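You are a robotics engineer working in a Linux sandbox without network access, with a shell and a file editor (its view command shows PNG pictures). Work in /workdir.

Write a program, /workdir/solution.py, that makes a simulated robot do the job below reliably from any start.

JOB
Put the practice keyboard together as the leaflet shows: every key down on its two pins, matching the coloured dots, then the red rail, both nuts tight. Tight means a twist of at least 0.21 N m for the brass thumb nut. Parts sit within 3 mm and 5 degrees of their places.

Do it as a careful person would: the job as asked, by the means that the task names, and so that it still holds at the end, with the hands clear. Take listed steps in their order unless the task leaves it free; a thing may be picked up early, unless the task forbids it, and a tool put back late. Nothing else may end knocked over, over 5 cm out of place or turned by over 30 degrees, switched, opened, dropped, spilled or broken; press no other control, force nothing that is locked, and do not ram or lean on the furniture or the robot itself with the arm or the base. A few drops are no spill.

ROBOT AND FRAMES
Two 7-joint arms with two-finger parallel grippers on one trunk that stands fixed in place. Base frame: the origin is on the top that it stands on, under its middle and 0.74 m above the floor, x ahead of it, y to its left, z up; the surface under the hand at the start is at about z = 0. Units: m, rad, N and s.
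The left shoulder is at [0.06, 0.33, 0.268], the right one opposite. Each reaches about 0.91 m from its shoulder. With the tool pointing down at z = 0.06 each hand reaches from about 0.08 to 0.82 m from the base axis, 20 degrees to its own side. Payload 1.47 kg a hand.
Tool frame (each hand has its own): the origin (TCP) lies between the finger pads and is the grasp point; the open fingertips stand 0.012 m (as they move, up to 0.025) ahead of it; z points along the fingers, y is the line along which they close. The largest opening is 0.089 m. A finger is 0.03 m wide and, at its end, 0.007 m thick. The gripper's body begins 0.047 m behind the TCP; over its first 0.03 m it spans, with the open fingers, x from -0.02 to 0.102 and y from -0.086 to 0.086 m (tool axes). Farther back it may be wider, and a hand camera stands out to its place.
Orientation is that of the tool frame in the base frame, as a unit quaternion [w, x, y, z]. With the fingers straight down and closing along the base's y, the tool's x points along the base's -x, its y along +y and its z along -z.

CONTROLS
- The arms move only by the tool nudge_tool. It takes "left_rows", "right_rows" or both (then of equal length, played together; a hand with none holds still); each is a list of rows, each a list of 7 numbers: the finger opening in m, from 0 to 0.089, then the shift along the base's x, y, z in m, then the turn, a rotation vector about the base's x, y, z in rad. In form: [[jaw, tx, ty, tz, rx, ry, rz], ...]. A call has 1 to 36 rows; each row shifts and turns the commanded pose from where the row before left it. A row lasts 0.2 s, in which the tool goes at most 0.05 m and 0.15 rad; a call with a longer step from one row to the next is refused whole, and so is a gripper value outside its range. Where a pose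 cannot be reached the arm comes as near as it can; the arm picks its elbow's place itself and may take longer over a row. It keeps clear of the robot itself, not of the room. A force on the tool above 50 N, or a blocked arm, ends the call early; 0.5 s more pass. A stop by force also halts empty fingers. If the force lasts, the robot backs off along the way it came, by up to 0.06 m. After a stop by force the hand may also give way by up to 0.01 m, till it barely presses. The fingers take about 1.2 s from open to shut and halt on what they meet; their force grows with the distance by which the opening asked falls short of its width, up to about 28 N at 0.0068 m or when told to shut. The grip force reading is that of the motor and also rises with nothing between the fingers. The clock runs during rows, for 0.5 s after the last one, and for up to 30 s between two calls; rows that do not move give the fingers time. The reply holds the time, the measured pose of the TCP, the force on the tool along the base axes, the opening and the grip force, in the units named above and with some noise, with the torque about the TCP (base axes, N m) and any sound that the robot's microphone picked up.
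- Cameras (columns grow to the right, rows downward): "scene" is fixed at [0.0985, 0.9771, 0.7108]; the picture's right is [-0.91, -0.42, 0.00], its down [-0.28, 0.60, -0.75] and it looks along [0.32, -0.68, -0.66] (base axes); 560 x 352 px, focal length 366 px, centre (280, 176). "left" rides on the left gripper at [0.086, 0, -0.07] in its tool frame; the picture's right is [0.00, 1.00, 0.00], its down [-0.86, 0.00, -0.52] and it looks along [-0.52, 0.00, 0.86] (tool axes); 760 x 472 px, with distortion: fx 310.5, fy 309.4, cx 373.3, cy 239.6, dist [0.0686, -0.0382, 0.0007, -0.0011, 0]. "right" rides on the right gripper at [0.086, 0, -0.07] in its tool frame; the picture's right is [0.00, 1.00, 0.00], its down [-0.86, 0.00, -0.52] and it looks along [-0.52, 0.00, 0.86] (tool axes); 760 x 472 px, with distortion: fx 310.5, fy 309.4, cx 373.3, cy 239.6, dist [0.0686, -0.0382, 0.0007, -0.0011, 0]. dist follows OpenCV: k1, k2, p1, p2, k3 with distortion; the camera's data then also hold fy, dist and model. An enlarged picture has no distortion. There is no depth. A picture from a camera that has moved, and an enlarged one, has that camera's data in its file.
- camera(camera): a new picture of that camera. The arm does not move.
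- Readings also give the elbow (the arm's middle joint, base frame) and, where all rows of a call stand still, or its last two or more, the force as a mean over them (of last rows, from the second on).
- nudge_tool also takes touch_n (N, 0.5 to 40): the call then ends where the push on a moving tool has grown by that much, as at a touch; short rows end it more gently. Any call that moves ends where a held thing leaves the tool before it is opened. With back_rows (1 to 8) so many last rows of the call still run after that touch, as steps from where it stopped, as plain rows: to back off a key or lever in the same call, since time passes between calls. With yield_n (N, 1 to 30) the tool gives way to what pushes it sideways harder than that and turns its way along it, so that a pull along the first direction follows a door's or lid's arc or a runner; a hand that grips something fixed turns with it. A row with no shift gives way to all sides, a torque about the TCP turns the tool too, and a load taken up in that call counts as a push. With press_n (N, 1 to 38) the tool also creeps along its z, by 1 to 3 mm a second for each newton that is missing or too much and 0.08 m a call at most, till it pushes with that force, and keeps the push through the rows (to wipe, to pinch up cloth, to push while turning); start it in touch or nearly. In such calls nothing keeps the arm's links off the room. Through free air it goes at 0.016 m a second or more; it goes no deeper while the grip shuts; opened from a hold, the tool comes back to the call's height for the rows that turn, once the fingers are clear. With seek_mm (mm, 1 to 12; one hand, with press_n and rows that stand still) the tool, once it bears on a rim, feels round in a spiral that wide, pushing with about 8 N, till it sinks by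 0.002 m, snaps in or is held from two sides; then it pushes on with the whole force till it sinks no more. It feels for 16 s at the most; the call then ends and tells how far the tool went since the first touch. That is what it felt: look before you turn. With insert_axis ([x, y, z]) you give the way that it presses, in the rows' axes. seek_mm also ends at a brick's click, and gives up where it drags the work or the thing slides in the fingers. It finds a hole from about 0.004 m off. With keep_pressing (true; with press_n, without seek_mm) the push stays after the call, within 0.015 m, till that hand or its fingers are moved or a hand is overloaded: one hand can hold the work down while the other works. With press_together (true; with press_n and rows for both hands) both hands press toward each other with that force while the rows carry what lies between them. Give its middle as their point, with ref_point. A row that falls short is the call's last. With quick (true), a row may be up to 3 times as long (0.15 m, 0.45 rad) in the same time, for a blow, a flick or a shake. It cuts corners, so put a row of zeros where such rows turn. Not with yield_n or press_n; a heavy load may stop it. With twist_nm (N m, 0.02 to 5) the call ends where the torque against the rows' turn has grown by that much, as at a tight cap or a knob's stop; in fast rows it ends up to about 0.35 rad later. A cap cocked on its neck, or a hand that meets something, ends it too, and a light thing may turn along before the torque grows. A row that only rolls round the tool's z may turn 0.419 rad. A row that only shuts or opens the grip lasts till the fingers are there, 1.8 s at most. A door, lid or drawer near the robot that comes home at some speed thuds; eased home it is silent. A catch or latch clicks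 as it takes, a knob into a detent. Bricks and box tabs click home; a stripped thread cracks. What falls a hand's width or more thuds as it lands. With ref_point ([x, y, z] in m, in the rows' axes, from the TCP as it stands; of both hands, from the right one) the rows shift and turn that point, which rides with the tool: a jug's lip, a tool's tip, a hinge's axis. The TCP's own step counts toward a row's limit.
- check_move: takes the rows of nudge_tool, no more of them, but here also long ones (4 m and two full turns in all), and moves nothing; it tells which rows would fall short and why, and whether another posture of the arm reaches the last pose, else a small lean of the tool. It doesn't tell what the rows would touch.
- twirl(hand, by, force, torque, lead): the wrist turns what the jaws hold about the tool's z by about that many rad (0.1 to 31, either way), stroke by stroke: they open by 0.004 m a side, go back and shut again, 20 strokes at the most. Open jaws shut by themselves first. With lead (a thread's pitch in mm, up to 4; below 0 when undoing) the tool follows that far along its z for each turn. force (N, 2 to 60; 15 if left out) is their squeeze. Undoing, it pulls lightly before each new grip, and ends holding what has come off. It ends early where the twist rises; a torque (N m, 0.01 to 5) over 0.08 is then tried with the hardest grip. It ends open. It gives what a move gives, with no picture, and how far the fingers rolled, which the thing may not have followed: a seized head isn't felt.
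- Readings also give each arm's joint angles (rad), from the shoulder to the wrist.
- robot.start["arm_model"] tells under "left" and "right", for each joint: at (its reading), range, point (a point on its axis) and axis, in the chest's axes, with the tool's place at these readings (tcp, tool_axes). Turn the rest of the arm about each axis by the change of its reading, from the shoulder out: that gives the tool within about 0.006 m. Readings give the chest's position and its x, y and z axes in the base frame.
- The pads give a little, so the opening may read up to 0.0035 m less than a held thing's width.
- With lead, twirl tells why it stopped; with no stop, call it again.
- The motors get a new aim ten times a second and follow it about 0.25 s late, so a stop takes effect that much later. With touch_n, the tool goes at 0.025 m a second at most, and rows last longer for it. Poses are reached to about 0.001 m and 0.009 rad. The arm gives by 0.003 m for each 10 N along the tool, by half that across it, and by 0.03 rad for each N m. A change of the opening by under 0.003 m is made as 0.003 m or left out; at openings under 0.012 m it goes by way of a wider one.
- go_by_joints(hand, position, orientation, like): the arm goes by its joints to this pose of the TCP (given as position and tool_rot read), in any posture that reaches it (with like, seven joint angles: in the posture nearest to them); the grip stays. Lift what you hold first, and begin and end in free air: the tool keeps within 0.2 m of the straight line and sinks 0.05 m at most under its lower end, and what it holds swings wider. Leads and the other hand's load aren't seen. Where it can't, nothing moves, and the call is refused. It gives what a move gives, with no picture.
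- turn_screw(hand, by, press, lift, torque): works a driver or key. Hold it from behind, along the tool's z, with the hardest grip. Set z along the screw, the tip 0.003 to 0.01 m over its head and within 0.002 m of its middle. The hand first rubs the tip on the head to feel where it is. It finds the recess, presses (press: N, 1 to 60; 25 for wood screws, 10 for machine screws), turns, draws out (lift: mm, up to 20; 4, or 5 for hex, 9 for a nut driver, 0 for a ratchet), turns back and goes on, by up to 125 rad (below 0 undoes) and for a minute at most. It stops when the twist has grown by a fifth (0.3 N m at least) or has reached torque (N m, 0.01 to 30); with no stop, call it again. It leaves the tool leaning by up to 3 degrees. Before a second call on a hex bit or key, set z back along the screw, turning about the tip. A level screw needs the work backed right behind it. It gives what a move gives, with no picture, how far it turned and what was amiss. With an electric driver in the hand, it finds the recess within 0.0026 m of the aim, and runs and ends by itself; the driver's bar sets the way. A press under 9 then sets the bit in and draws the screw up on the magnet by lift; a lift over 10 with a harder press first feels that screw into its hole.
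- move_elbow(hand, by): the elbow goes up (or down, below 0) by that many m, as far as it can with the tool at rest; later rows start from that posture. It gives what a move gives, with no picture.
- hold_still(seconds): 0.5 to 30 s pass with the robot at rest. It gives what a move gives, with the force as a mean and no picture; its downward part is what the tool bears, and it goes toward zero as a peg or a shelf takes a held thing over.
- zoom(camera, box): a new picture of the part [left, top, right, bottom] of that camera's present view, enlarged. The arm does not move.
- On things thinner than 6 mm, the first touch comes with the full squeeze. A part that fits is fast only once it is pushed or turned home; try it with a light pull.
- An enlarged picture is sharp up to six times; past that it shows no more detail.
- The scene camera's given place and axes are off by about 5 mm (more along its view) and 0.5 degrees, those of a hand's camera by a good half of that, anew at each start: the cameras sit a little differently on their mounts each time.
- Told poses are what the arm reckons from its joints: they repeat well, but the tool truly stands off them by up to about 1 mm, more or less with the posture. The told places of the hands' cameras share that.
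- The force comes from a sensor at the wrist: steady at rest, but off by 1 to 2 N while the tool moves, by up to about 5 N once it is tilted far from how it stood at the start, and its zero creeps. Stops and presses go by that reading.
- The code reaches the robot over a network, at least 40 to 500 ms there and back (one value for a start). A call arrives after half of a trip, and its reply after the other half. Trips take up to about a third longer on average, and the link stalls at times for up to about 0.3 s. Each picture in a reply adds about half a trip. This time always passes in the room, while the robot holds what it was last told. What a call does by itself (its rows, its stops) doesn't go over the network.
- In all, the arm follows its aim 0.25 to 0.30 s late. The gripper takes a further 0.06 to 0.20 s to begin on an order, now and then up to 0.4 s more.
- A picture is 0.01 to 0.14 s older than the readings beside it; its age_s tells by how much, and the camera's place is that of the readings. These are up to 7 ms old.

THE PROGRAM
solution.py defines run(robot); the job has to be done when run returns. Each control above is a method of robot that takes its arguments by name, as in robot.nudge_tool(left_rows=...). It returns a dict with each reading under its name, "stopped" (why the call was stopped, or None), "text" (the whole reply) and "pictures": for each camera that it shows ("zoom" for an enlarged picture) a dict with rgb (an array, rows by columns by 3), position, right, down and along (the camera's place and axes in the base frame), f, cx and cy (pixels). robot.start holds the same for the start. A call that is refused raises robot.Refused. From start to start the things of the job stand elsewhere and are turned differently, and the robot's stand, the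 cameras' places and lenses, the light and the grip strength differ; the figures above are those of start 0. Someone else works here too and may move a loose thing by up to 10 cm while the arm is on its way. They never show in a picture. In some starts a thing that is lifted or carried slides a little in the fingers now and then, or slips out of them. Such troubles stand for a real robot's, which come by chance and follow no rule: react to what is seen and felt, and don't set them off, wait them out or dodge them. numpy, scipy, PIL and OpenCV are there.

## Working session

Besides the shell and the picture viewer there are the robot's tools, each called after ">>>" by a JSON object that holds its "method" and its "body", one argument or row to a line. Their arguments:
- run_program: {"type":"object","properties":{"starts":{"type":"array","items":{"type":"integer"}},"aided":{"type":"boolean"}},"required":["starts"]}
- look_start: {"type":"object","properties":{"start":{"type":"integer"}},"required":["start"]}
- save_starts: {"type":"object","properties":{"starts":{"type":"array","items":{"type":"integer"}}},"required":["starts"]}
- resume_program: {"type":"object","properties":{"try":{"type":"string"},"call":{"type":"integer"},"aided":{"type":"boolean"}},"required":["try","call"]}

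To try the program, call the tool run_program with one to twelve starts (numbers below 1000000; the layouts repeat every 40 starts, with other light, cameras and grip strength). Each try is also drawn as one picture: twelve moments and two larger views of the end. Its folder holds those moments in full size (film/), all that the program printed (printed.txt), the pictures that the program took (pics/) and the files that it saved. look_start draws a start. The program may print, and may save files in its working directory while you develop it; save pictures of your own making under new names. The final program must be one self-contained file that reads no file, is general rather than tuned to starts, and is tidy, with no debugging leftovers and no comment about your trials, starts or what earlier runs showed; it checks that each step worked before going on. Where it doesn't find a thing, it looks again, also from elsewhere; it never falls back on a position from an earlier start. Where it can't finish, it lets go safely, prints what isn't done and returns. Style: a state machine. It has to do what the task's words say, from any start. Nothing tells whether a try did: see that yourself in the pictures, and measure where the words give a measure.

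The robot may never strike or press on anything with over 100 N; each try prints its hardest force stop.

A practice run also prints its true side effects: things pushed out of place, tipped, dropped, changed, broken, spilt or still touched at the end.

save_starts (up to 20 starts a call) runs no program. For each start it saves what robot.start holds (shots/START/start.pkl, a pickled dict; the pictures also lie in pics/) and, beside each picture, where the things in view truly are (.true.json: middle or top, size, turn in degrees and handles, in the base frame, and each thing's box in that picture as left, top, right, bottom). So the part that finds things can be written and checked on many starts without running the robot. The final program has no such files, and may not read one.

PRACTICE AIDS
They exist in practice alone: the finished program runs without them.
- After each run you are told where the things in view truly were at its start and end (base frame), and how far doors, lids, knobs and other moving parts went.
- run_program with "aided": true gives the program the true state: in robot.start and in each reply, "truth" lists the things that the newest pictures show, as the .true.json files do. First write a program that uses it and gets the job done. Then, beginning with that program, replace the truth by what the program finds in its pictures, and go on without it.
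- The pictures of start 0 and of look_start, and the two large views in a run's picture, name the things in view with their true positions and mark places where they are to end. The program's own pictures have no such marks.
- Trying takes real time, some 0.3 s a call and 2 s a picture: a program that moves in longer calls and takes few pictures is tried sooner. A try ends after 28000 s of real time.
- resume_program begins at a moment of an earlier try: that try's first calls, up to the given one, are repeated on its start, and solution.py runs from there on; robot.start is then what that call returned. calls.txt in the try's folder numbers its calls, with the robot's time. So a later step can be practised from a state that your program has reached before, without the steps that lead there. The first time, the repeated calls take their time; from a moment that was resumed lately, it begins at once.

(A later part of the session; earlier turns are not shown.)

```bash
cd /workdir; cat src/c_vision.py
```

```text
# ---------------------------------------------------------------- seeing

def colour_features(rgb):
    rgb = rgb + 4
    return np.stack([rgb.mean(-1), np.log(rgb[..., 0] / rgb[..., 1]), np.log(rgb[..., 1] / rgb[..., 2])], -1)


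def likeness(features, material, glare=False):
    """1 for colours within a material's ranges, fading to 0 outside them. Glare makes it paler and brighter."""
    ranges = MATERIALS[material]
    if glare:
        (dark, bright), *tints = ranges
        ranges = [(dark, 1.5 * bright)] + [(min(low, 0.45 * low), max(high, 0.45 * high)) for low, high in tints]
    low, high = np.float32(ranges).T
    excess = np.maximum(np.maximum(low - features, features - high), 0)
    like = np.exp(-((excess / np.float32((18, 0.07, 0.07))) ** 2).sum(-1))
    return np.maximum(like, likeness(features, "glint")) if glare and material == "brass" else like


def hidden(points, eye, boxes):
    """Which points have one of the boxes between themselves and the eye."""
    out = np.zeros(len(points), bool)
    ray = eye - points
    ray[np.abs(ray) < 1e-9] = 1e-9
    for low, high in boxes:
        a, b = (low + 0.3 * MM - points) / ray, (high - 0.3 * MM - points) / ray
        enter, leave = np.minimum(a, b).max(1), np.maximum(a, b).min(1)
        out |= (enter < leave) & (leave > 0) & (enter < 1)
    return out


class View:
    """One picture of a hand camera."""

    def __init__(self, picture, hand, opening, mount_error):
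        self.hand = hand
        self.rgb = cv2.GaussianBlur(np.asarray(picture["rgb"], np.float32), (0, 0), 0.6)
        self.focal = np.array([picture["f"], picture.get("fy", picture["f"])], float)
        self.centre = np.array([picture["cx"], picture["cy"]], float)
        self.distortion = np.array(picture.get("dist", np.zeros(5)), float)
        self.told = np.eye(4)
        axes = np.array([picture["right"], picture["down"], picture["along"]], float).T
        self.told[:3, :3] = Rotation.from_matrix(axes).as_matrix()
        self.told[:3, 3] = picture["position"]
        self.camera = self.told @ twist(mount_error)
        self.clear = self._clear_of_fingers(opening)

    def pixels(self, points):
        """Where points, given in the camera's frame, lie in the picture."""
        depth = np.maximum(points[..., 2], 1e-3)
        x, y = np.clip(points[..., 0] / depth, -1.7, 1.7), np.clip(points[..., 1] / depth, -1.1, 1.1)
        k1, k2, p1, p2, k3 = self.distortion
        r2 = np.minimum(x * x + y * y, 2.6)
        gain = 1 + r2 * (k1 + r2 * (k2 + r2 * k3))
        bent = np.stack([x * gain + 2 * p1 * x * y + p2 * (r2 + 2 * x * x),
                         y * gain + p1 * (r2 + 2 * y * y) + 2 * p2 * x * y], -1)
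        return bent * self.focal + self.centre

    def _clear_of_fingers(self, opening):
        clear = np.ones(self.rgb.shape[:2], np.uint8)
        to_camera = inverse(self.camera) @ self.hand
        inner, tip = opening / 2 / MM, -fingertip(opening) / MM
        finger = grid((-17, 17), (inner + 0.5, inner + 10), tip - 2) + grid((-17, 17), (inner + 0.5, inner + 18), 25)
        link = grid((-19, 19), (inner + 2, inner + 25), 12) + grid((-19, 19), (min(inner + 2, 22), 62), 50)
        for side, corners in itertools.product((1, -1), (finger, link)):
            outline = self.pixels(apply(to_camera, np.array(corners) * (MM, side * MM, MM)))
            cv2.fillConvexPoly(clear, cv2.convexHull(outline.astype(np.int32)), 0)
        clear[:3], clear[-3:], clear[:, :3], clear[:, -3:] = 0, 0, 0, 0
        return clear.astype(bool)

    def cells(self, pixels):
        rows, columns = self.clear.shape
        return (np.clip(np.rint(pixels[..., 1]).astype(int), 0, rows - 1),
                np.clip(np.rint(pixels[..., 0]).astype(int), 0, columns - 1))

    def shows(self, pixels):
        return self.clear[self.cells(pixels)]

    def colours(self, pixels):
        where = [pixels[..., 1], pixels[..., 0]]
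        return np.stack([ndimage.map_coordinates(self.rgb[..., k], where, order=1, mode="nearest") for k in range(3)], -1)

    @lru_cache(maxsize=16)
    def like(self, name, glare=False):
        """Each pixel's likeness to a material."""
        return likeness(colour_features(self.rgb), name, glare)

    def material(self, name, points, glare=False):
        """For points in the base frame: their likeness to a material, and whether they are in view."""
        cells = self.cells(self.pixels(apply(inverse(self.camera), points)))
        return self.like(name, glare)[cells], self.clear[cells]

    def shows_table(self, points):
        """For points on the table: whether the picture shows its bare top there, and whether they are in view."""
        cells, brightness = self.cells(self.pixels(apply(inverse(self.camera), points))), self.rgb.mean(-1)
        grey = (self.like("table")[cells] > 0.5) & self.clear[cells]
        return grey & (brightness[cells] < 1.3 * np.median(np.r_[brightness[cells][grey], 255])), self.clear[cells]


class Remainder:
    """What a picture shows beyond the known scenery, which is given as rows of a point and a material."""

    def __init__(self, view, scenery):
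        self.view = view
        points = apply(inverse(view.camera), scenery[:, :3])
        far_first = np.argsort(-points[:, 2])
        coarse = tuple(index // 4 for index in view.cells(view.pixels(points[far_first])))
        drawn = np.full((*np.array(view.clear.shape) // 4 + 1, 2), (9, MATERIAL_NAMES.index("any")), np.float32)
        drawn[coarse] = np.c_[points[:, 2], scenery[:, 3]][far_first]
        gap, nearest = ndimage.distance_transform_edt(drawn[..., 0] == 9, return_indices=True)
        drawn[gap < 2] = drawn[tuple(nearest)][gap < 2]
        depth, material = drawn[tuple(np.indices(view.clear.shape) // 4)].transpose(2, 0, 1)
        self.depth = ndimage.maximum_filter(depth, 5)

        # White and black are told from the grey table by how they stand out from it.
        brightness, grey = view.rgb.mean(-1), view.like("table")
        table = ((material == MATERIAL_NAMES.index("table")) & (grey > 0.5) & view.clear)[::8, ::8]
        level = np.where(table, brightness[::8, ::8], np.median(np.r_[brightness[::8, ::8][table], 255]))
        contrast = brightness / cv2.resize(ndimage.median_filter(level, 11), brightness.shape[::-1])
        light, dark = np.clip((contrast - 1.08) / 0.14, 0, 1), np.clip((0.62 - contrast) / 0.14, 0, 1)
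        self.likeness = {"table": grey * (1 - light) * (1 - dark), "white": view.like("white", True) * light,
                         "black": np.maximum(view.like("black"), grey * dark),
                         "brass": np.maximum(view.like("shaded brass"), view.like("glint")),
                         "rail": np.maximum(view.like("shaded rail"), 0.85 * view.like("rail", True))}
        self.explained = np.full(material.shape, 0.5, np.float32)
        for index in np.unique(material):
            there = ndimage.maximum_filter(material == index, 3)
            self.explained = np.maximum(self.explained, self.like(MATERIAL_NAMES[int(index)]) * there)
        self.likeness, self.gains = {name: like.astype(np.float16) for name, like in self.likeness.items()}, {}

    def like(self, name):
        if name in self.likeness:
            return self.likeness[name]
        return np.maximum(self.view.like(name), 0.7 * self.view.like(name, True))

    def gain(self, index, points):
        """For points: how much better a material suits their pixels than the scenery does, and whether they show."""
        points = apply(inverse(self.view.camera), points)
        cells = self.view.cells(self.view.pixels(points))
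        shown = self.view.clear[cells] & (points[..., 2] < self.depth[cells] + 0.008)
        if index not in self.gains:
            self.gains[index] = (self.like(MATERIAL_NAMES[index]) - self.explained).astype(np.float16)
        return self.gains[index][cells].astype(float) * shown, shown


def edge_candidates(view, shape, relative, reach, screens):
    """Looks across a shape's outlines for colour steps.

    `relative` takes the shape into the camera's frame; `screens` are (shape, pose in the
    camera's frame) of things that may hide it. Returns the visible rim rows, their pixels
    and outward directions, and for each the three best steps' offsets and strengths.
    """
    rim, eye = shape.rim, inverse(relative)[:3, 3]
    rim = rim[(unit(eye - rim[:, :3]) * rim[:, 6:9]).sum(1) > 0.1]
    rim = rim[~hidden(rim[:, :3], eye, shape.boxes)]
    for screen, where in screens:
        to_screen = inverse(where)
        rim = rim[~hidden(apply(to_screen @ relative, rim[:, :3]), to_screen[:3, 3], screen.boxes)]
    points = apply(relative, rim[:, :3])
    at = view.pixels(points)
    along = view.pixels(apply(relative, rim[:, :3] + MM * rim[:, 3:6])) - at
    inward = view.pixels(apply(relative, rim[:, :3] + MM * np.cross(rim[:, 6:9], rim[:, 3:6]))) - at
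    across = unit(along)[:, ::-1] * (1, -1)
    depth = (inward * across).sum(1)
    across *= -np.sign(depth)[:, None]
    keep = view.shows(at) & view.shows(at + 2 * across) & (np.abs(depth) * rim[:, 10] / MM > 2.4)
    rim, at, along, across, points = rim[keep], at[keep], along[keep], across[keep], points[keep]
    if not len(rim):
        return rim, at, across, np.zeros((0, 3)), np.zeros((0, 3))

    limit = np.maximum(reach * view.focal[0] / points[:, 2], 1.5)
    offsets = np.arange(-int(2 * limit.max()) - 6, int(2 * limit.max()) + 7) / 2
    line = at[:, None] + offsets[:, None] * across[:, None]
    profile = np.mean([view.colours(line + shift * along[:, None]) for shift in (-0.6, 0, 0.6)], 0)
    step = np.linalg.norm(profile[:, 6:-2] - profile[:, 2:-6], axis=-1)
    level = (profile[:, 6:-2] + profile[:, 2:-6]).mean(-1) / 2 + 25
    inside = np.zeros_like(step)
    for index in np.unique(rim[:, 9]):
        rows = rim[:, 9] == index
        inside[rows] = likeness(colour_features(profile[rows, :-8]), MATERIAL_NAMES[int(index)], True)
    before, here, after = step[:, :-2], step[:, 1:-1], step[:, 2:]
    place = offsets[5:-5] + 0.25 * (before - after) / np.minimum(before - 2 * here + after, -1e-6)
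    strength = np.clip((here / level[:, 1:-1] - 0.06) / 0.3, 0, 1) * (0.1 + 0.9 * inside[:, 1:-1])
    strength *= (here >= before) & (here > after) & (np.abs(place) <= limit[:, None])
    best = np.argsort(-strength, 1)[:, :3]
    return rim, at, across, np.take_along_axis(place, best, 1), np.take_along_axis(strength, best, 1)


def align(views, shape, relatives, spread, reach, screens=()):
    """Finds the parameters that lay a shape's outlines on the pictures' edges.

    `relatives(parameters)` gives the shape's pose in each view's camera frame, and `spread`
    how far each parameter is expected to lie from zero. Blur and shadow may swell each
    material's outline a little. Returns the parameters and, for the points of the upper
    outlines that were in view, whether each met an edge and whether it runs crosswise.
    """
    size, materials = len(spread), np.unique(shape.rim[:, 9])
    spread = np.r_[spread, np.full(len(materials), 0.25 * MM)]
    values = np.zeros(len(spread))
    for window in (reach, 0.6 * reach, min(0.35 * reach, 1.5 * MM), 1.0 * MM):
        values[size:] = 0
        now = relatives(values[:size])
        nudged = [relatives(values[:size] + 1e-5 * axis) for axis in np.eye(size)]
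        found = []
        for k, view in enumerate(views):
            others = [(screen, inverse(view.camera) @ where) for screen, where in screens]
            rim, at, across, place, strength = edge_candidates(view, shape, now[k], window, others)
            slopes = [((view.pixels(apply(other[k], rim[:, :3])) - at) * across).sum(1) / 1e-5 for other in nudged]
            scale = view.focal[0] / apply(now[k], rim[:, :3])[:, 2]
            slopes += [scale * (rim[:, 9] == material) for material in materials]
            upper = rim[:, 6:9] @ (view.camera @ now[k])[2, :3] > 0.6
            found.append((np.array(slopes).T, place, strength, scale, upper, np.abs(rim[:, 3]) < 0.7))
        slopes, place, strength, scale, upper, crosswise = (np.concatenate(column) for column in zip(*found))
        if upper.sum() < 8:
            return values[:size], np.zeros(1, bool), np.ones(1, bool)
        change = np.zeros(len(spread))
        for narrowing in (0.7, 0.7, 0.55, 0.45, 0.35, 0.35):
            width = np.maximum(narrowing * window * scale, 0.55)[:, None]
            miss = place - (slopes @ change)[:, None]
            vote = strength * np.exp(-0.5 * (miss / width) ** 2)
            vote /= vote.sum(1, keepdims=True) + 0.15
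            vote *= np.where(upper, 1.0, 0.3)[:, None]
            normal = (slopes.T * vote.sum(1)) @ slopes + np.diag(spread ** -2.0)
            change = np.linalg.solve(normal, slopes.T @ (vote * place).sum(1) - values / spread ** 2)
        values = values + change
    near = np.abs(place - (slopes @ change)[:, None]) < np.maximum(0.45 * MM * scale, 0.9)[:, None]
    return values[:size], (near & (strength > 0.2)).any(1)[upper], crosswise[upper]


@dataclass(eq=False)
class Sighting:
    kind: str
    pose: np.ndarray
    share: float = 0.0      # of the outline points in view, those that met an edge
    ends: float = 0.0       # the same for the outlines that run crosswise
    count: int = 0          # outline points in view
    colour: float = 0.0     # how well the colours agree
    astray: bool = False    # toppled, or lying on something

    @property
    def merit(self):
        return self.share * self.colour * self.count

    @property
    def middle(self):
        return apply(self.pose, SHAPES[self.kind].middle)


LYING = (0.01, 0.01, 0.0003, 0.002, 0.002, 0.08)    # spread of a thing flat on the table


def colour_match(view, shape, poses, least_shown, glare=False):
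    """How well a shape's colour marks agree with the picture, for each of many poses."""
    score, shown, total = np.ones(len(poses)), 0, 0
    for points, material, expected in shape.marks:
        placed = np.einsum("nij,pj->npi", poses[:, :3, :3], points) + poses[:, None, :3, 3]
        like, seen = view.material(material, placed, glare and expected)
        agreement = (((like if expected else 1 - like) * seen).sum(1) + 0.07) / (seen.sum(1) + 0.1)
        score *= agreement if expected else 0.4 + 0.6 * agreement
        if expected:
            shown, total = shown + seen.sum(1), total + len(points)
    return score * (shown >= least_shown * total)


def refit(view, kind, guess, spread=LYING, reach=4 * MM, screens=(), glare=True):
    """Fits a part, starting from a guess of its pose in the base frame."""
    shape, start = SHAPES[kind], inverse(view.camera) @ guess
    values, met, crosswise = align([view], shape, lambda six: [start @ twist(six)], spread, reach, screens)
    fitted = guess @ twist(values)
    colour = colour_match(view, shape, fitted[None], 0.3, glare)[0]
    return Sighting(kind, fitted, met.mean(), met[crosswise].sum() / max(crosswise.sum(), 1), len(met), colour)


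def fit_flat(view, kind, guess):
    """Fits a part that lies on the table, from a rough guess."""
    seen = refit(view, kind, guess, reach=7 * MM, glare=False)
    return refit(view, kind, flat(seen.pose), reach=3 * MM, glare=False)


def search(view, kind, guess, offsets, spread, screens=(), enough=0.8):
    """Fits a part from a guess, and from guesses beside it if that does not fit well."""
    best = refit(view, kind, guess, spread, screens=screens)
    if min(best.share, best.ends + 0.2) < enough:
        tries = [refit(view, kind, guess @ offset, spread, screens=screens) for offset in offsets]
        other = max(tries, key=lambda seen: (seen.share + seen.ends) * (seen.count > 0.6 * best.count))
        other = refit(view, kind, other.pose, spread, screens=screens)
        best = other if other.share + other.ends > best.share + best.ends + 0.2 else best
    return best


def rough_poses(view, kind, centre, radius, most):
    """The best few poses, by colour alone, of a part that lies within `radius` of `centre`."""
    shape = SHAPES[kind]
    marks = [(points, material) for points, material, expected in shape.marks if expected]
    points, material = marks[0]
    anchor = points.mean(0)
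    steps = np.arange(-radius, radius, 2.5 * MM)
    cells = np.stack(np.meshgrid(centre[0] + steps, centre[1] + steps, anchor[2]), -1)[:, :, 0]
    like, seen = view.material(material, cells)
    like = cv2.blur((like * seen).astype(np.float32), (3, 3))
    cells = cells[like > 0.62]
    yaws = np.arange(0, 2 * np.pi, 0.03) if kind != "nut" else np.zeros(1)
    turns = np.array([pose(yaw=yaw) @ pose(-anchor) for yaw in yaws])
    probes = [(p[k] - anchor, m) for p, m in marks[::-1] for k in (-1, 0, len(p) // 2)][:7]

    def sift(batch):
        cell, turn = (index.ravel() for index in np.meshgrid(batch, np.arange(len(yaws))))
        misses = np.zeros(len(cell))
        for offset, name in probes:
            like, seen = view.material(name, cells[cell] + (turns[:, :3, :3] @ offset)[turn])
            misses += np.where(seen, 1 - like, 0.3)
            cell, turn, misses = cell[misses < 1.3], turn[misses < 1.3], misses[misses < 1.3]
        return cell, turn, misses

    batches = np.array_split(np.arange(len(cells)), len(cells) // 1000 + 1)
    cell, turn, misses = (np.concatenate(column) for column in zip(*map(sift, batches)))
    best = np.argsort(misses)[:60000]
    poses = turns[turn[best]]
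    if not len(poses):
        return []
    poses[:, :3, 3] += cells[cell[best]]
    scores, out = colour_match(view, shape, poses, 0.7), []
    while len(out) < most and scores.max() > 0.3:
        out.append(poses[scores.argmax()])
        off = apply(inverse(out[-1]), poses[:, :3, 3])
        parallel = poses[:, :3, 0] @ out[-1][:3, 0] > 0.9
        scores[parallel & (np.abs(off[:, 0]) < 0.03) & (np.linalg.norm(off[:, 1:], axis=1) < 0.012)] = 0
    return out


def detect(view, kind, centre=None, radius=0.5):
    """All parts of one kind that the picture shows lying on the table, the surest first."""
    centre = view.camera[:2, 3] if centre is None else centre
    most = {"black": 14, "nut": 8}.get(kind, 4)
    fits = [fit_flat(view, kind, guess) for guess in rough_poses(view, kind, centre, radius, most)]
    return sorted(fits, key=lambda seen: -seen.merit)


def evidence(remainders, skin, poses, strictness=1.0):
    """For each of many poses: how much of a part's skin shows what nothing else explains, and how much could."""
    gained, possible = np.zeros(len(poses)), np.full(len(poses), 1e-6)
    for index in np.unique(skin[:, 6]):
        patch, turns = skin[skin[:, 6] == index], poses[:, :3, :3].transpose(0, 2, 1)
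        points, normals = patch[:, :3] @ turns + poses[:, None, :3, 3], patch[:, 3:6] @ turns
        for remainder in remainders:
            facing = np.maximum((unit(remainder.view.camera[:3, 3] - points) * normals).sum(-1), 0)
            gain, shown = remainder.gain(int(index), points)
            gained += (facing * np.maximum(gain, -strictness)).sum(1)
            possible += (facing * shown).sum(1) / 2
    return gained, possible


def find_anyhow(remainders, kind, points):
    """The pose, any way up and through some of these points, in which a part best explains some remainders.

    The sighting's colour is the share of the part that the pictures bear out, less if its
    surroundings look the same; its count is that area.
    """
    shape, chance = SHAPES[kind], np.random.default_rng(0)
    materials = shape.skin[:, 6].astype(int)
    main = np.flatnonzero(np.bincount(materials) > 0.08 * len(materials))
    gain, shown = np.sum([np.max([each.gain(index, points) for index in main], 0) for each in remainders], 0)
    points = points[gain > 0.2 * np.maximum(shown, 2)]
    if len(points) < 3:
        return Sighting(kind, np.eye(4))
    rarity = np.bincount(materials)[materials] ** -0.4     # small features tell most about the way it lies
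    skin = chance.permutation(shape.skin[np.searchsorted(np.cumsum(rarity), np.arange(0.5, 400) / 400 * rarity.sum())])
    skin[:, :3] -= shape.middle + 0.8 * MM * skin[:, 3:6]
    size = np.ptp(shape.corners, axis=0)

    def best_of(poses, strictness=1.0):
        return poses[evidence(remainders, skin, np.array(poses), strictness)[0].argmax()]

    def polish(best, scales, strictness=1.0):
        for scale in scales:
            steps = chance.normal(size=(160, 6)) * (chance.random((160, 6)) < 0.5) * scale
            poses = best @ twists(steps * (0.05 * size[0], 0.003, 0.003, 0.25, 0.006 / size[0], 0.006 / size[0]))
            lowest = (poses[:, 2, :3] @ skin[:, :3].T).min(1) + poses[:, 2, 3]
            poses[:, 2, 3] -= lowest * (lowest < 0.012)     # it rests on the table, unless it lies on something
            best = best_of(poses, strictness)
        return best

    a, b = points[chance.integers(len(points), size=(2, 8000))]
    x, y, z = (b - a).T
    angles = np.c_[np.arctan2(y, x), np.arctan2(-z, np.hypot(x, y)), chance.uniform(0, 2 * np.pi, len(a))]
    poses = twists(np.c_[a, Rotation.from_euler("ZYX", angles).as_rotvec()])
    scores, starts = evidence(remainders, skin[:60], poses, 0.1)[0], []
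    for _ in range(4):
        starts.append(poses[scores.argmax()])
        scores[np.linalg.norm(a - starts[-1][:3, 3], axis=1) < 0.04] = -np.inf
    axis = best_of([polish(start, (2, 2, 1.5, 1.5, 1), 0.2) for start in starts], 0.4)
    turned = [axis @ pose(yaw=yaw, roll=roll) for yaw, roll, _ in grid((0, np.pi), np.arange(4) * np.pi / 2, 0)]
    if kind == "nut":
        tilts = grid(np.arange(6) * np.pi / 3, (0.7, np.pi / 2), 0) + grid(0, (0, np.pi), 0)
        turned = [pose(axis[:3, 3], *angles) for angles in tilts]
    best = best_of([polish(start, (1.5, 1, 1, 0.7, 0.5, 0.3), 0.7) for start in turned])
    best = polish(best, (0.7, 0.5, 0.3, 0.2, 0.15))
    beside = [pose(apply(pose(yaw=heading(best)), offset)) @ best
              for offset in grid((-size[0] - 0.008, size[0] + 0.008), 0, 0) + grid(0, (-0.035, 0.035), 0)]
    gained, possible = evidence(remainders, skin, np.array([best, *beside]))
    share = (gained[0] - 1.5 * np.maximum(gained[1:], 0).mean()) / possible[0]
    area = gained[0] * len(shape.skin) / len(skin)
    if kind == "rail" and best[2, 2] < 0:
        best = best @ pose(roll=np.pi)
    if kind == "nut":
        best = pose(best[:3, 3], np.arctan2(best[1, 2], best[0, 2]), np.arccos(np.clip(best[2, 2], -1, 1)))
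    return Sighting(kind, best @ pose(-shape.middle), count=area, colour=share, astray=True)


def find_mount_error(views, frames):
    """How a camera truly sits on its hand, from the frame's poses as some of its views showed them.

    Returns that error, the frame's pose, and the share of its outlines that then fit in all views.
    """
    shape, guess = SHAPES["frame"], flat(next(iter(frames.values())))
    spread = np.array([0.003] * 3 + [0.006] * 3 + [0.01, 0.01, 0.0005, 0.001, 0.001, 0.03])
    points = shape.rim[::20, :3]
    shown = {view: view.pixels(apply(inverse(view.camera) @ frame, points)) for view, frame in frames.items()}

    def relatives(values):
        return [inverse(view.told @ twist(values[:6])) @ guess @ twist(values[6:]) for view in views]

    def misses(values):
        off = [(view.pixels(apply(relative, points)) - shown[view])[view.shows(shown[view])].ravel()
               for view, relative in zip(views, relatives(values)) if view in shown]
        return np.concatenate([*off, values / spread])

    rough = least_squares(misses, np.zeros(12), x_scale=spread, loss="soft_l1").x
    change, met, _ = align(views, shape, lambda values: relatives(rough + values), spread, 3 * MM)
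    values = rough + change
    return values[:6], guess @ twist(values[6:]), met.mean()
```

```bash
cd /workdir; cat src/d_arm.py
```

```text
# ---------------------------------------------------------------- moving

OPEN = 0.089
TOUCH, FIRM = 4.0, 3.0  # N: a rise that counts as a touch, and a reading that is more than noise
ROW_SHIFT, ROW_TURN, MOST_ROWS = 0.048, 0.145, 36
LEAST_WRIST = -0.6      # the wrist's turn from the arm's bearing lies within one circle from here
ARM_LENGTH, WRIST_HEIGHT, WRIST_OFFSET = 0.632, 0.247, 0.076    # shoulder to wrist; wrist above and beside the TCP
CAMERA_PLACE = np.array([-0.086, 0, 0.07])
HAND_OUTLINE = MM * np.vstack([grid((-105, 40), (-50, 50), 50), grid(0, (-86, 86), 50), grid(0, 0, -25),
                               ring(50, 130), ring(65, 230)])
USUAL_JOINTS = [0.6, -0.6, -0.2, 2.3, -0.1, 1.4]    # all but the last
PARKED_JOINTS = [0.4, -0.9, -0.8, 2.0, -0.6, 1.8, -2.2]     # these leave the other arm the most room
HIGH = 0.37             # above everything on the table
CARRY_HEIGHT, HOVER = 0.17, 0.05
FEET = np.array([0.062, 0.062, 0.047])      # radii of the arms' bases and the trunk
POST_RADIUS = 0.095     # kept round these three posts
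FAR_LIMIT = 0.52        # beyond this x, the hand goes no farther out than a move's ends lie


def camera_over(place, yaw, tilt):
    """The hand pose that puts the camera at a place; a tilt of 0.54 looks straight down."""
    return pose(place, yaw, tilt) @ pose(-CAMERA_PLACE)


def backed(hand, distance):
    return hand @ pose((0, 0, distance))


def approach(hand):
    """The pose from which the hand comes down to another, along its fingers."""
    return backed(hand, max(CARRY_HEIGHT - hand[2, 3], HOVER + 0.04) / hand[2, 2])


def leant(hand, roll):
    """A hand pose, rolled sideways about its fingertips."""
    return backed(backed(hand, -0.021) @ pose(roll=roll), 0.021)


def step_between(a, b):
    return np.r_[b[:3, 3] - a[:3, 3], Rotation.from_matrix(b[:3, :3] @ a[:3, :3].T).as_rotvec()]


def stepped(start, step):
    out = twist(step)
    out[:3, :3], out[:3, 3] = out[:3, :3] @ start[:3, :3], start[:3, 3] + step[:3]
    return out


def line(start, end, pace=ROW_SHIFT):
    """Poses straight from one to another, a row and `pace` apart at most."""
    step = step_between(start, end)
    count = int(max(np.linalg.norm(step[:3]) / pace, np.linalg.norm(step[3:]) / (ROW_TURN + 0.004))) + 1
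    return [stepped(start, step * k / count) for k in range(1, count + 1)]


class Halted(Exception):
    """A move through free air did not get to its end."""


class Arm:
    """One arm with its gripper and camera. `aim` is the hand pose last commanded."""

    def __init__(self, robot, name):
        self.robot, self.name, self.reply = robot, name, robot.start
        self.side = 1 if name == "left" else -1
        shoulders = {hand: np.add(model["point"][0], robot.start["chest position"])[:2]
                     for hand, model in robot.start["arm_model"].items() if hand in ("left", "right")}
        self.shoulder, self.shoulder_height = shoulders[name], robot.start["chest position"][2]
        self.posts = np.array([*shoulders.values(), robot.start["chest position"][:2]])
        self.aim, self.jaw = self.hand, OPEN
        self.mount_error, self.calibrated = np.zeros(6), False

    def reading(self, name):
        return np.array(self.reply[f"{self.name}_{name}"], float)

    @property
    def hand(self):
        tool = np.eye(4)
        tool[:3, :3] = Rotation.from_quat(np.roll(self.reading("tool_rot"), -1)).as_matrix()
        tool[:3, 3] = self.reading("position")
        return tool @ TOOL_TO_HAND

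    @property
    def opening(self):
        return float(self.reading("gripper_width"))

    def look(self):
        picture = self.robot.camera(camera=self.name)["pictures"][self.name]
        return View(picture, self.hand, self.opening, self.mount_error)

    def rows(self, poses):
        return [[self.jaw, *map(float, step_between(a, b))] for a, b in zip([self.aim, *poses], poses)]

    def follow(self, poses, **options):
        """Goes through hand poses, a row each; tells whether the hand got to the last."""
        rows = self.rows([each for a, b in zip([self.aim, *poses], [*poses, poses[-1]]) for each in line(a, b, 0.0495)])
        for first in range(0, len(rows), MOST_ROWS):
            self.reply = self.robot.nudge_tool(**{f"{self.name}_rows": rows[first:first + MOST_ROWS]}, **options)
            cut_short = bool(self.reply["stopped"]) or "out of reach" in self.reply["text"]
            if cut_short:
                break
        miss = step_between(poses[-1], self.hand)
        arrived = not self.reply["stopped"] and np.linalg.norm(miss[:3]) < 0.003 and np.linalg.norm(miss[3:]) < 0.03
        if not cut_short and np.linalg.norm(self.reading("force")) > FIRM:
            self.aim = poses[-1]        # the arm gives under a push, and springs back after it
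        else:
            self.aim = stepped(poses[-1], 0.25 * miss) if arrived and not cut_short else self.hand
        return arrived

    def grip(self, opening):
        self.jaw = float(opening)
        self.follow([self.aim])

    def move(self, target, pace=ROW_SHIFT):
        if not self.follow(line(self.aim, target, pace)):
            raise Halted

    def feel(self, target, pace=0.0025, force=TOUCH):
        """Goes slowly toward a pose till something is touched; returns by how much it fell short."""
        way = line(self.aim, target, pace)
        self.follow(way[:-6][1::2] + way[-6:], touch_n=force)
        return np.linalg.norm(self.hand[:3, 3] - target[:3, 3])

    def stir(self, goal):
        """Presses the held part on the tip that it bears on, and goes round in widening circles till it sinks to a pose."""
        for radius in (0.8, 1.4, 2.0, 2.6, 3.2):
            if self.hand[2, 3] - goal[2, 3] > 0.0025:
                middle = raised(goal, self.aim[2, 3] - goal[2, 3])
                self.follow([pose(MM * point) @ middle for point in ring(radius, 0, 12)[[*range(12), 0]]] + [middle], press_n=4)
                self.aim = raised(goal, self.hand[2, 3] - goal[2, 3])

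    def withdraw(self, distance=0.04):
        self.move(self.drawn_in(backed(self.aim, distance)), 0.015)

    def rise_to(self, height, pace=ROW_SHIFT):
        """Goes straight up, or aslant and out from among the posts if the robot itself is in the way."""
        for ahead in (0, max(0.25 - self.aim[0, 3], 0)):
            above = self.drawn_in(pose((ahead, 0, height - self.aim[2, 3])) @ self.aim)
            if self.aim[2, 3] > height - 0.003 or self.follow(line(self.aim, above, pace)):
                return
            if "out of reach" not in self.reply["text"]:
                break
        raise Halted

    def wound_up(self, slack=1.3):
        """Whether the shoulder or the wrist has turned far from its usual posture over many moves."""
        shoulder, _, upper_arm, _, forearm = self.reading("joint angles")[:5]
        return max(abs(shoulder - USUAL_JOINTS[0]), abs(upper_arm) + 0.15, abs(forearm)) > slack

    def take_posture(self, target, joints):
        """Goes to a pose in the posture nearest to some joint angles, if the arm finds a way there."""
        turn = np.roll(Rotation.from_matrix((target @ TOOL_TO_HAND)[:3, :3]).as_quat(), 1)
        with suppress(self.robot.Refused):
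            self.reply = self.robot.go_by_joints(hand=self.name, position=target[:3, 3].tolist(),
                                                 orientation=turn.tolist(), like=list(map(float, joints)))
            self.aim = self.hand

    def unwind(self, load=()):
        """Takes the arm back to its usual posture, if it has wound up.

        A shoulder that has turned over comes back only from farther out, where the upper arm stands upright.
        """
        wrist = np.clip(self.polar(self.aim)[2], 0.5, 5)
        usual, farther = (self.from_polar((reach, -0.3 * self.side, wrist, HIGH, 0, 0)) for reach in (0.29, 0.45))
        for start, end in ((usual, usual), (farther, usual), (farther, farther)):
            if self.wound_up():
                with suppress(Halted):
                    self.rise_to(HIGH - 0.1)
                self.follow(self.route(start, load))
                self.take_posture(end, [*USUAL_JOINTS, wrist - np.pi])

    def polar(self, hand):
        """A hand pose as reach and bearing from the shoulder, wrist turn, height, pitch and roll."""
        away = hand[:2, 3] - self.shoulder
        bearing = np.arctan2(away[1], away[0])
        yaw, pitch, roll = Rotation.from_matrix(hand[:3, :3]).as_euler("ZYX")
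        wrist = (self.side * (yaw - bearing) - LEAST_WRIST) % (2 * np.pi) + LEAST_WRIST
        return np.array([np.linalg.norm(away), bearing, wrist, hand[2, 3], pitch, roll])

    def from_polar(self, polar):
        reach, bearing, wrist, height, pitch, roll = polar
        place = self.shoulder + reach * np.array([np.cos(bearing), np.sin(bearing)])
        return pose((*place, height), bearing + self.side * wrist, pitch, roll)

    def strain(self, hand, shifts=(0, 0, 0)):
        """How near the wrist comes to its stop or to being straight at a hand pose, or at shifted copies of it."""
        away = (hand[:3, 3] + shifts)[..., :2] - self.shoulder
        wrist = (self.side * (heading(hand) - np.arctan2(away[..., 1], away[..., 0])) - LEAST_WRIST) % (2 * np.pi)
        return np.maximum(np.abs(wrist - 3.3) - 2.5, 0) + np.maximum(-unit(away) @ hand[:2, 2] - 0.15, 0)

    def too_far(self, hand):
        x, y, z = apply(inverse(hand), (*self.shoulder, self.shoulder_height))
        return np.hypot(np.hypot(x, y) - WRIST_OFFSET, z - WRIST_HEIGHT) > ARM_LENGTH

    def drawn_in(self, hand):
        """A hand pose, brought as much nearer to the shoulder as the arm's length demands."""
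        inward = pose((*0.004 * unit(self.shoulder - hand[:2, 3]), 0))
        for _ in range(100):
            if not self.too_far(hand):
                break
            hand = inward @ hand
        return hand

    def intrusion(self, hand, body=HAND_OUTLINE, far=1.0, berth=0.0):
        """How deep the hand comes beyond `far` along x, or into the room kept round the posts and the other arm."""
        points, radii = apply(hand, body), POST_RADIUS + berth * (self.posts[:, 1] * self.side < -0.1)
        into_post = (radii - np.linalg.norm(points[:, None, :2] - self.posts, axis=-1)).max(-1)
        beyond = (points[:, 0] - far) * (points[:, 2] < 0.3)
        return max((into_post * (points[:, 2] < 0.42)).max(), beyond.max(), 0)

    def lookout(self, place, yaw, back, height):
        """A hand pose from which the camera looks at a place on the table, as near to the wish as the room allows."""
        def candidate(turn, farther):
            tilt = 0.54 - np.arctan2(back + farther, height)
            hand = pose((*place[:2], 0), yaw + turn) @ camera_over((-back - farther, 0, height), 0, tilt)
            reach, _, wrist = self.polar(hand)[:3]
            awkward = self.intrusion(hand, far=FAR_LIMIT + 0.02, berth=0.045) + max(0.24 - reach, 0)
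            awkward += apart(hand, self.drawn_in(hand)) + 0.02 * (wrist < 0.1 or wrist > 5.4)
            return 0.06 * abs(turn) + abs(farther) + 10 * awkward, hand

        options = itertools.product(np.arange(-6, 6) * np.pi / 6, (0, 0.06, 0.12, 0.18))
        return min((candidate(*option) for option in options), key=lambda entry: entry[0])[1]

    def sweep(self, corners):
        """Hand poses, a row apart, through corners given in polar form."""
        poses = []
        for a, b in zip(corners, corners[1:]):
            reach, bearing, wrist, height, pitch, roll = b - a
            way = np.linalg.norm([reach, bearing * max(a[0], b[0]), height])
            turn = np.linalg.norm([bearing + self.side * wrist, abs(pitch) + abs(roll)])
            count = int(max(way / ROW_SHIFT, turn / ROW_TURN, abs(wrist) / (1.5 * ROW_TURN))) + 1
            poses += [self.from_polar(a + (b - a) * k / count) for k in range(1, count + 1)]
        return poses

    def route(self, target, load=()):
        """A way to a pose that keeps the hand and its load off the robot and the far side of the table."""
        target = self.drawn_in(target)
        start, end = self.polar(self.aim), self.polar(target)
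        by_joint = self.reading("joint angles")[6] + np.pi - 0.2
        start[2] = by_joint + wrap(start[2] - by_joint)
        routes = [self.sweep([start, end])]
        for x, y in itertools.product((0.26, 0.32, 0.38), np.linspace(self.aim[1, 3], target[1, 3], 4)):
            turning = []
            for hand, corner in ((self.aim, start), (target, end)):
                there = self.polar(pose((x, y, max(start[3], end[3])), heading(hand)))
                there[2] = np.clip(corner[2] + wrap(there[2] - corner[2]), LEAST_WRIST, LEAST_WRIST + 2 * np.pi)
                turning.append(there)
            if 0.22 < turning[0][0] < 0.66:
                routes.append(self.sweep([start, *turning, end]))
        body = np.vstack([HAND_OUTLINE, np.reshape(load, (-1, 3))])
        far = max(FAR_LIMIT, apply(self.aim, body)[:, 0].max(), apply(target, body)[:, 0].max())
        return min(routes, key=lambda way: len(way) + 1e5 * sum(self.intrusion(at, body, far, 0.02) ** 2 for at in way))

    def travel(self, target, load=()):
        if not self.follow(self.route(target, load)):
            raise Halted

    def bring(self, target, load):
        """Travels with a load, and does so again from the usual posture if the joints end near their stops."""
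        self.travel(target, load)
        if self.wound_up(2.1):
            self.unwind(load)
            self.travel(target, load)

    def can_reach(self, target, lift=0.13):
        """Whether the arm gets down to a pose along the fingers, and from there straight up."""
        way = self.route(approach(target))
        way = way[(len(way) - 1) % 3::3] + [backed(target, HOVER), target, raised(target, lift)]
        reply = self.robot.check_move(**{f"{self.name}_rows": self.rows(way[-MOST_ROWS:])})
        return "every row is in reach" in reply
```

```bash
cd /workdir; cat src/e_job.py
```

```text
# ---------------------------------------------------------------- the job

@dataclass
class Step:
    """One line of the leaflet: a kind of part and its pose in the frame when it is in place."""
    name: str
    kind: str
    seat: np.ndarray
    fitted: bool = False


def leaflet():
    def at(x, y, z, yaw=0.0):
        return pose(np.array([x, y, z]) * MM, yaw)

    steps = [Step(f"white key {note}", note, at(WHITE_PIN_X, y, FELT_Z)) for note, y in zip(NOTES, WHITE_Y)]
    steps += [Step(f"black key {k + 1}", "black", at(BLACK_PIN_X, y, FELT_Z)) for k, y in enumerate(BLACK_Y)]
    steps.append(Step("red rail", "rail", at(STUD_X, 0, CHEEK_Z, np.pi / 2)))
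    steps += [Step(f"thumb nut {k + 1}", "nut", at(STUD_X, y, CHEEK_Z + 14)) for k, y in enumerate((STUD_Y, -STUD_Y))]
    return steps


def fitting_places(kind):
    """Where along a part it is gripped to be put in its seat, the best place first.

    Keys are held behind the balance pins and clear of the studs.
    """
    if kind in ("rail", "nut"):
        return np.arange(-15, -80, -15) * MM if kind == "rail" else np.zeros(1)
    in_frame = np.array([55, 60] if kind in (NOTES[0], NOTES[-1]) else [55, 65, 75, 85])
    return (in_frame - (BLACK_PIN_X if kind == "black" else WHITE_PIN_X)) * MM


def moving_places(kind):
    """Where along a key or the rail it can be gripped just to move it."""
    ends = SHAPES[kind].corners[:, 0]
    return np.linspace(ends.min() + 0.008, ends.max() - 0.008, 18)


@dataclass
class Grasp:
    """A way to hold a part, or to push it with the shut fingers."""
    hand: np.ndarray        # in the part's own frame
    width: float
    lying: np.ndarray = None    # how the part is turned when this hand sets it down
    along: float = 0.0
    quarter: int = 0
    stroke: np.ndarray = None   # of a push, in the base frame


def side_grasp(kind, along, quarter=0, yaw=0.0, pitch=0.0):
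    """The grasp at a place along a part, from above its top or some quarter turns round its length."""
    face, skin = pose(roll=quarter * np.pi / 2), SHAPES[kind].skin[:, :3]
    section = apply(inverse(face), skin[np.abs(skin[:, 0] - along) < 0.016])
    (_, left, bottom), (_, right, top) = section.min(0), section.max(0)
    depth = {"rail": 0.009, "nut": 0.011}.get(kind, 0.008)
    tips = bottom + np.clip(top - bottom - depth, 0.003 + 0.015 * abs(np.sin(pitch)), 0.012)
    hand = backed(face @ pose((along, (left + right) / 2, tips), yaw, pitch), fingertip(right - left))
    return Grasp(hand, right - left, inverse(face), along, quarter)


def turning_grasps(nut):
    """Grasps across the wheel of a nut that lies at a pose, each with what speaks against it.

    The hand leans one way as it takes the nut and the other way as it sets it down, and so
    turns it toward upright. It may lean less toward its camera's side than away from it.
    """
    tilt, width = np.arccos(np.clip(nut[2, 2], -1, 1)), 2 * WHEEL_RADIUS * MM
    ground = apply(nut, SHAPES["nut"].skin[:, :3])[:, 2].min()
    wheel = apply(nut, (0, 0, 0.011))
    wheel[2] = max(wheel[2], ground + 0.008)
    yaws = np.arange(16) * np.pi / 8 if np.sin(tilt) < 0.3 else [np.arctan2(nut[1, 2], nut[0, 2])]
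    for yaw, (flip, back, forth), off in itertools.product(yaws, ((0, -0.52, 0.78), (np.pi, -0.78, 0.52)), range(-9, 10, 3)):
        for lean in np.linspace(back, forth, 6):
            tips = pose(wheel, yaw, lean) @ pose((-off * MM, 0, -0.0035))
            if apply(tips, grid((-0.015, 0.015), 0, 0))[:, 2].min() > ground + 0.001:
                left = max(tilt - (lean - back), 0)
                hand = inverse(nut) @ backed(tips @ pose(yaw=flip), fingertip(width))
                lying = pose(pitch=left - tilt) @ pose(yaw=-yaw) @ pose(-nut[:3, 3]) @ nut
                yield Grasp(hand, width, lying), 2 * left + 0.02 * abs(off)


def pushes(part, others):
    """Pushes that drive a hemmed-in part lengthwise, till its far end stands free of some points on other things."""
    half = np.ptp(SHAPES[part.kind].corners[:, 0]) / 2
    for way in (0, np.pi):
        track = pose((*part.middle[:2], 0), heading(part.pose) + way)
        ahead = apply(inverse(track), others)[:, :2] - (half, 0)
        free = [far for far in np.arange(0.04, 0.15, 0.01)
                if not within(ahead, (far - 0.04, -0.035), (far + 0.02, 0.035)).any()]
        stances = grid((-np.pi / 2, np.pi / 2), (0, 0.3, -0.3), np.arange(-14, 15, 7) * MM)
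        for far, (yaw, lean, aside) in itertools.product(free[:1], stances):
            tips = track @ pose((-half - 0.024, aside, 0.004 + 0.015 * abs(np.sin(lean))), yaw, lean)
            hand = inverse(part.pose) @ backed(tips, fingertip(0))
            yield Grasp(hand, 0, stroke=(far + 0.01) * track[:3, 0]), far + abs(lean) + 20 * abs(aside)


def gripper_clearance(hand, opening, points):
    """How far the gripper stays from the nearest of some points on other things."""
    inner = opening / 2 / MM
    solids = np.array([     # x from, x to, |y| from, |y| to, lowest z: pads, their backs, links, body, camera
        (-15.5, 15.5, inner, inner + 7.3, -25), (-9, 9, inner, inner + 14, -16.5), (-14, 14, inner, inner + 18, 13),
        (-9, 9, inner, inner + 26, 18), (-9, 9, inner, inner + 38, 26), (-9, 9, inner, inner + 60, 32),
        (-31, 26, 0, 52, 46), (-112, -70, 0, 25, 63)]) * MM
    x, y, z = apply(inverse(hand), points).T[:, :, None]
    outside = np.maximum.reduce([solids[:, 0] - x, x - solids[:, 1], solids[:, 2] - abs(y), abs(y) - solids[:, 3],
                                 solids[:, 4] - z])
    return float(outside.min(initial=0.05))


@dataclass
class Plan:
    """One way to move a part, to its seat or else to a free spot on the table."""
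    cost: float
    part: Sighting
    arm: Arm
    grasp: Grasp
    opening: float
    seat: np.ndarray = None     # in the frame
    roll: float = 0.0           # the hand leans away from a high neighbour; the part comes into line as it is gripped

    @property
    def hand(self):
        return leant(self.part.pose @ self.grasp.hand, self.roll)


# Camera places for the left arm, mirrored for the right: over the table (x, y, yaw),
# and about the frame's middle (x, y, z, yaw, tilt).
LOOKOUTS = [(0.42, 0.13, 0.0), (0.18, 0.09, -0.5), (0.27, 0.28, 0.0), (0.26, 0.47, 0.65), (0.33, 0.5, 1.5)]
STUDY = [(-0.02, 0, 0.27, 0, 0.5), (-0.13, 0.09, 0.27, -0.5, 0.3), (-0.14, 0, 0.22, 0, 0.05),
         (-0.13, -0.09, 0.27, 0.6, 0.3), (0, -0.08, 0.25, 1.57, 0.4), (-0.02, -0.1, 0.2, 1.57, 0),
         (0.04, -0.05, 0.29, 2.5, 0.4)]
MEETING = (0.33, 0, 0.17)   # where one hand passes a part to the other
NEAREST = 0.17          # the wrist's least reach from the shoulder
WRIST = (0, 0, 0.15)

# Spreads for the fits. The pads keep a part parallel to themselves.
IN_HAND = (0.002, 0.001, 0.001, 1e-5, 0.03, 0.008)
RAIL_IN_HAND = (0.002, 0.001, 0.0005, 1e-5, 0.03, 1e-5)
UNCALIBRATED = (0.01, 0.01, 0.005, 0.008, 0.008, 0.08)
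STANDING = (0.003, 0.003, 0.0005, 0.001, 0.001, 0.01)
SEATED = (0.001, 0.0003, 0.003, 0.003, 0.03, 0.003)
ROUND_ABOUT = [pose((x * MM, y * MM, 0)) for x, y, _ in grid((-9, 0, 9), (-9, 0, 9), 0)]

BORNE_OUT = 0.15        # least share of a fallen part that the pictures have to bear out; twice that of a nut
TIGHT, JUST_TIGHT = 0.27, 0.23      # N m; the second is for fingers that slip on the knurl. The job asks for 0.21
PITCH = 0.001
GIVE = 0.00015          # m by which the arm gives sideways for each N
NEAR_ENOUGH = 0.004     # the fingers may stop this short of a grasp
MOST_STROKES, MOST_VISITS, MOST_PLANS = 45, 14, 60

CELL = 0.005
TABLE_CELLS = np.stack(np.meshgrid(np.arange(0, 0.65, CELL), np.arange(-0.85, 0.9, CELL), 0, indexing="ij"), -1)[:, :, 0]
CLUTTER_HEIGHT = 0.12   # assumed for whatever else stands on the table


def alike(a, b):
    """Whether two hand poses are much the same."""
    return apart(a, b) < 0.009 and np.trace(inverse(a) @ b) > 3.993


def believable(seen):
    return seen.share > 0.7 and seen.colour > (1.25 - seen.share if seen.kind == "nut" else 0.6) and seen.count >= 25


def upturned_nut(views, guess):
    """The nut near a pose on the table, if some pictures show that it lies with its hub up."""
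    pairs = [[fit_flat(view, kind, guess) for kind in ("upturned", "nut")] for view in views]
    rows = [(over.share, upright.share, *over.pose[:2, 3]) for over, upright in pairs if over.count > 30]
    share, upright_share, x, y = np.median(rows or np.zeros((1, 4)), axis=0)
    if share < max(0.65, upright_share - 0.15):
        return None
    return Sighting("nut", pose((x, y, 0.016), 0, np.pi), astray=True)


def confirm_standing(views, part):
    """The part as some pictures show it standing on the table, if they do. A nut may stand either way up."""
    middle, nut = SHAPES[part.kind].middle, part.kind == "nut"
    if (part.pose[2, 2] < 0.9 and part.kind not in ("rail", "nut")) or part.middle[2] > middle[2] + 0.008:
        return None
    guess = pose((*part.middle[:2], 0), heading(part.pose)) @ pose((-middle[0], -middle[1], 0))
    if nut and (upturned := upturned_nut(views, guess)):
        return upturned
    fits = [refit(view, part.kind, guess, reach=7 * MM) for view in views]
    fits = [seen for seen in fits if believable(seen) and seen.share > (0.85 if part.astray else 0.7) - 0.07 * nut]
    return max(fits, key=lambda seen: seen.merit) if len(fits) > (part.astray and nut) else None


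def on_cells(points):
    """The table's cells that lie under some points."""
    covered = np.zeros(TABLE_CELLS.shape[:2], bool)
    cells = np.rint((points - TABLE_CELLS[0, 0])[:, :2] / CELL).astype(int)
    covered[tuple(cells[((cells >= 0) & (cells < covered.shape)).all(1)].T)] = True
    return covered


def key_release(step, held):
    """A key's pose in the frame as it is let go.

    The fingers have to stay above the neighbours, so the key is tilted nose down
    till its front pin has entered as well; it slides the rest down its pins.
    """
    black = step.kind == "black"
    beside = CHEEK_Z if step.kind in (NOTES[0], NOTES[-1]) else FELT_Z + 20
    front = ((BLACK_FRONT_X - BLACK_PIN_X) if black else (WHITE_FRONT_X - WHITE_PIN_X)) * MM
    tip = apply(inverse(held), [-0.015, 0, -fingertip(0)])
    nose = (FELT_Z + 3.5) * MM
    tilt = np.clip(((beside + 1) * MM - tip[2] - nose) / (tip[0] - front), 0, 0.1)
    return pose(step.seat[:3, 3] + (0, 0, nose - FELT_Z * MM - front * tilt), 0, -tilt)


def descent(goal, height, snags, radius, lean=0.0):
    """A part's poses on its way down to a goal, from a height above it.

    Within the ranges of height where it may snag on a tip, it creeps and circles by `radius`.
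    It leans lengthwise for most of the way, so that one end meets its tip before the other.
    """
    way = []
    while height > 0:
        circling = radius and any(low < height <= high for low, high in snags)
        phase = len(way) * np.pi / 3
        circle = radius * circling * np.array([np.cos(phase), np.sin(phase), 0, 0, 0, 5.5 * np.sin(1.4 * phase)])
        way.append(raised(goal, height) @ twist(circle) @ pose(pitch=lean * min(height / 0.012, 1)))
        creep = 0.3 * MM if circling else 4 * MM
        height = max([height - creep] + [high for _, high in snags if high < height])
    return way + [goal]


class State(Enum):
    ORIENT = auto()
    CALIBRATE = auto()
    SURVEY = auto()
    CHOOSE = auto()
    HUNT = auto()
    LOCATE = auto()
    PUSH = auto()
    GRASP = auto()
    HANDOVER = auto()
    SHIFT = auto()
    CARRY = auto()
    LOWER = auto()
    TIGHTEN = auto()
    RELEASE = auto()
    INSPECT = auto()
    RECOVER = auto()
    FINISH = auto()
```

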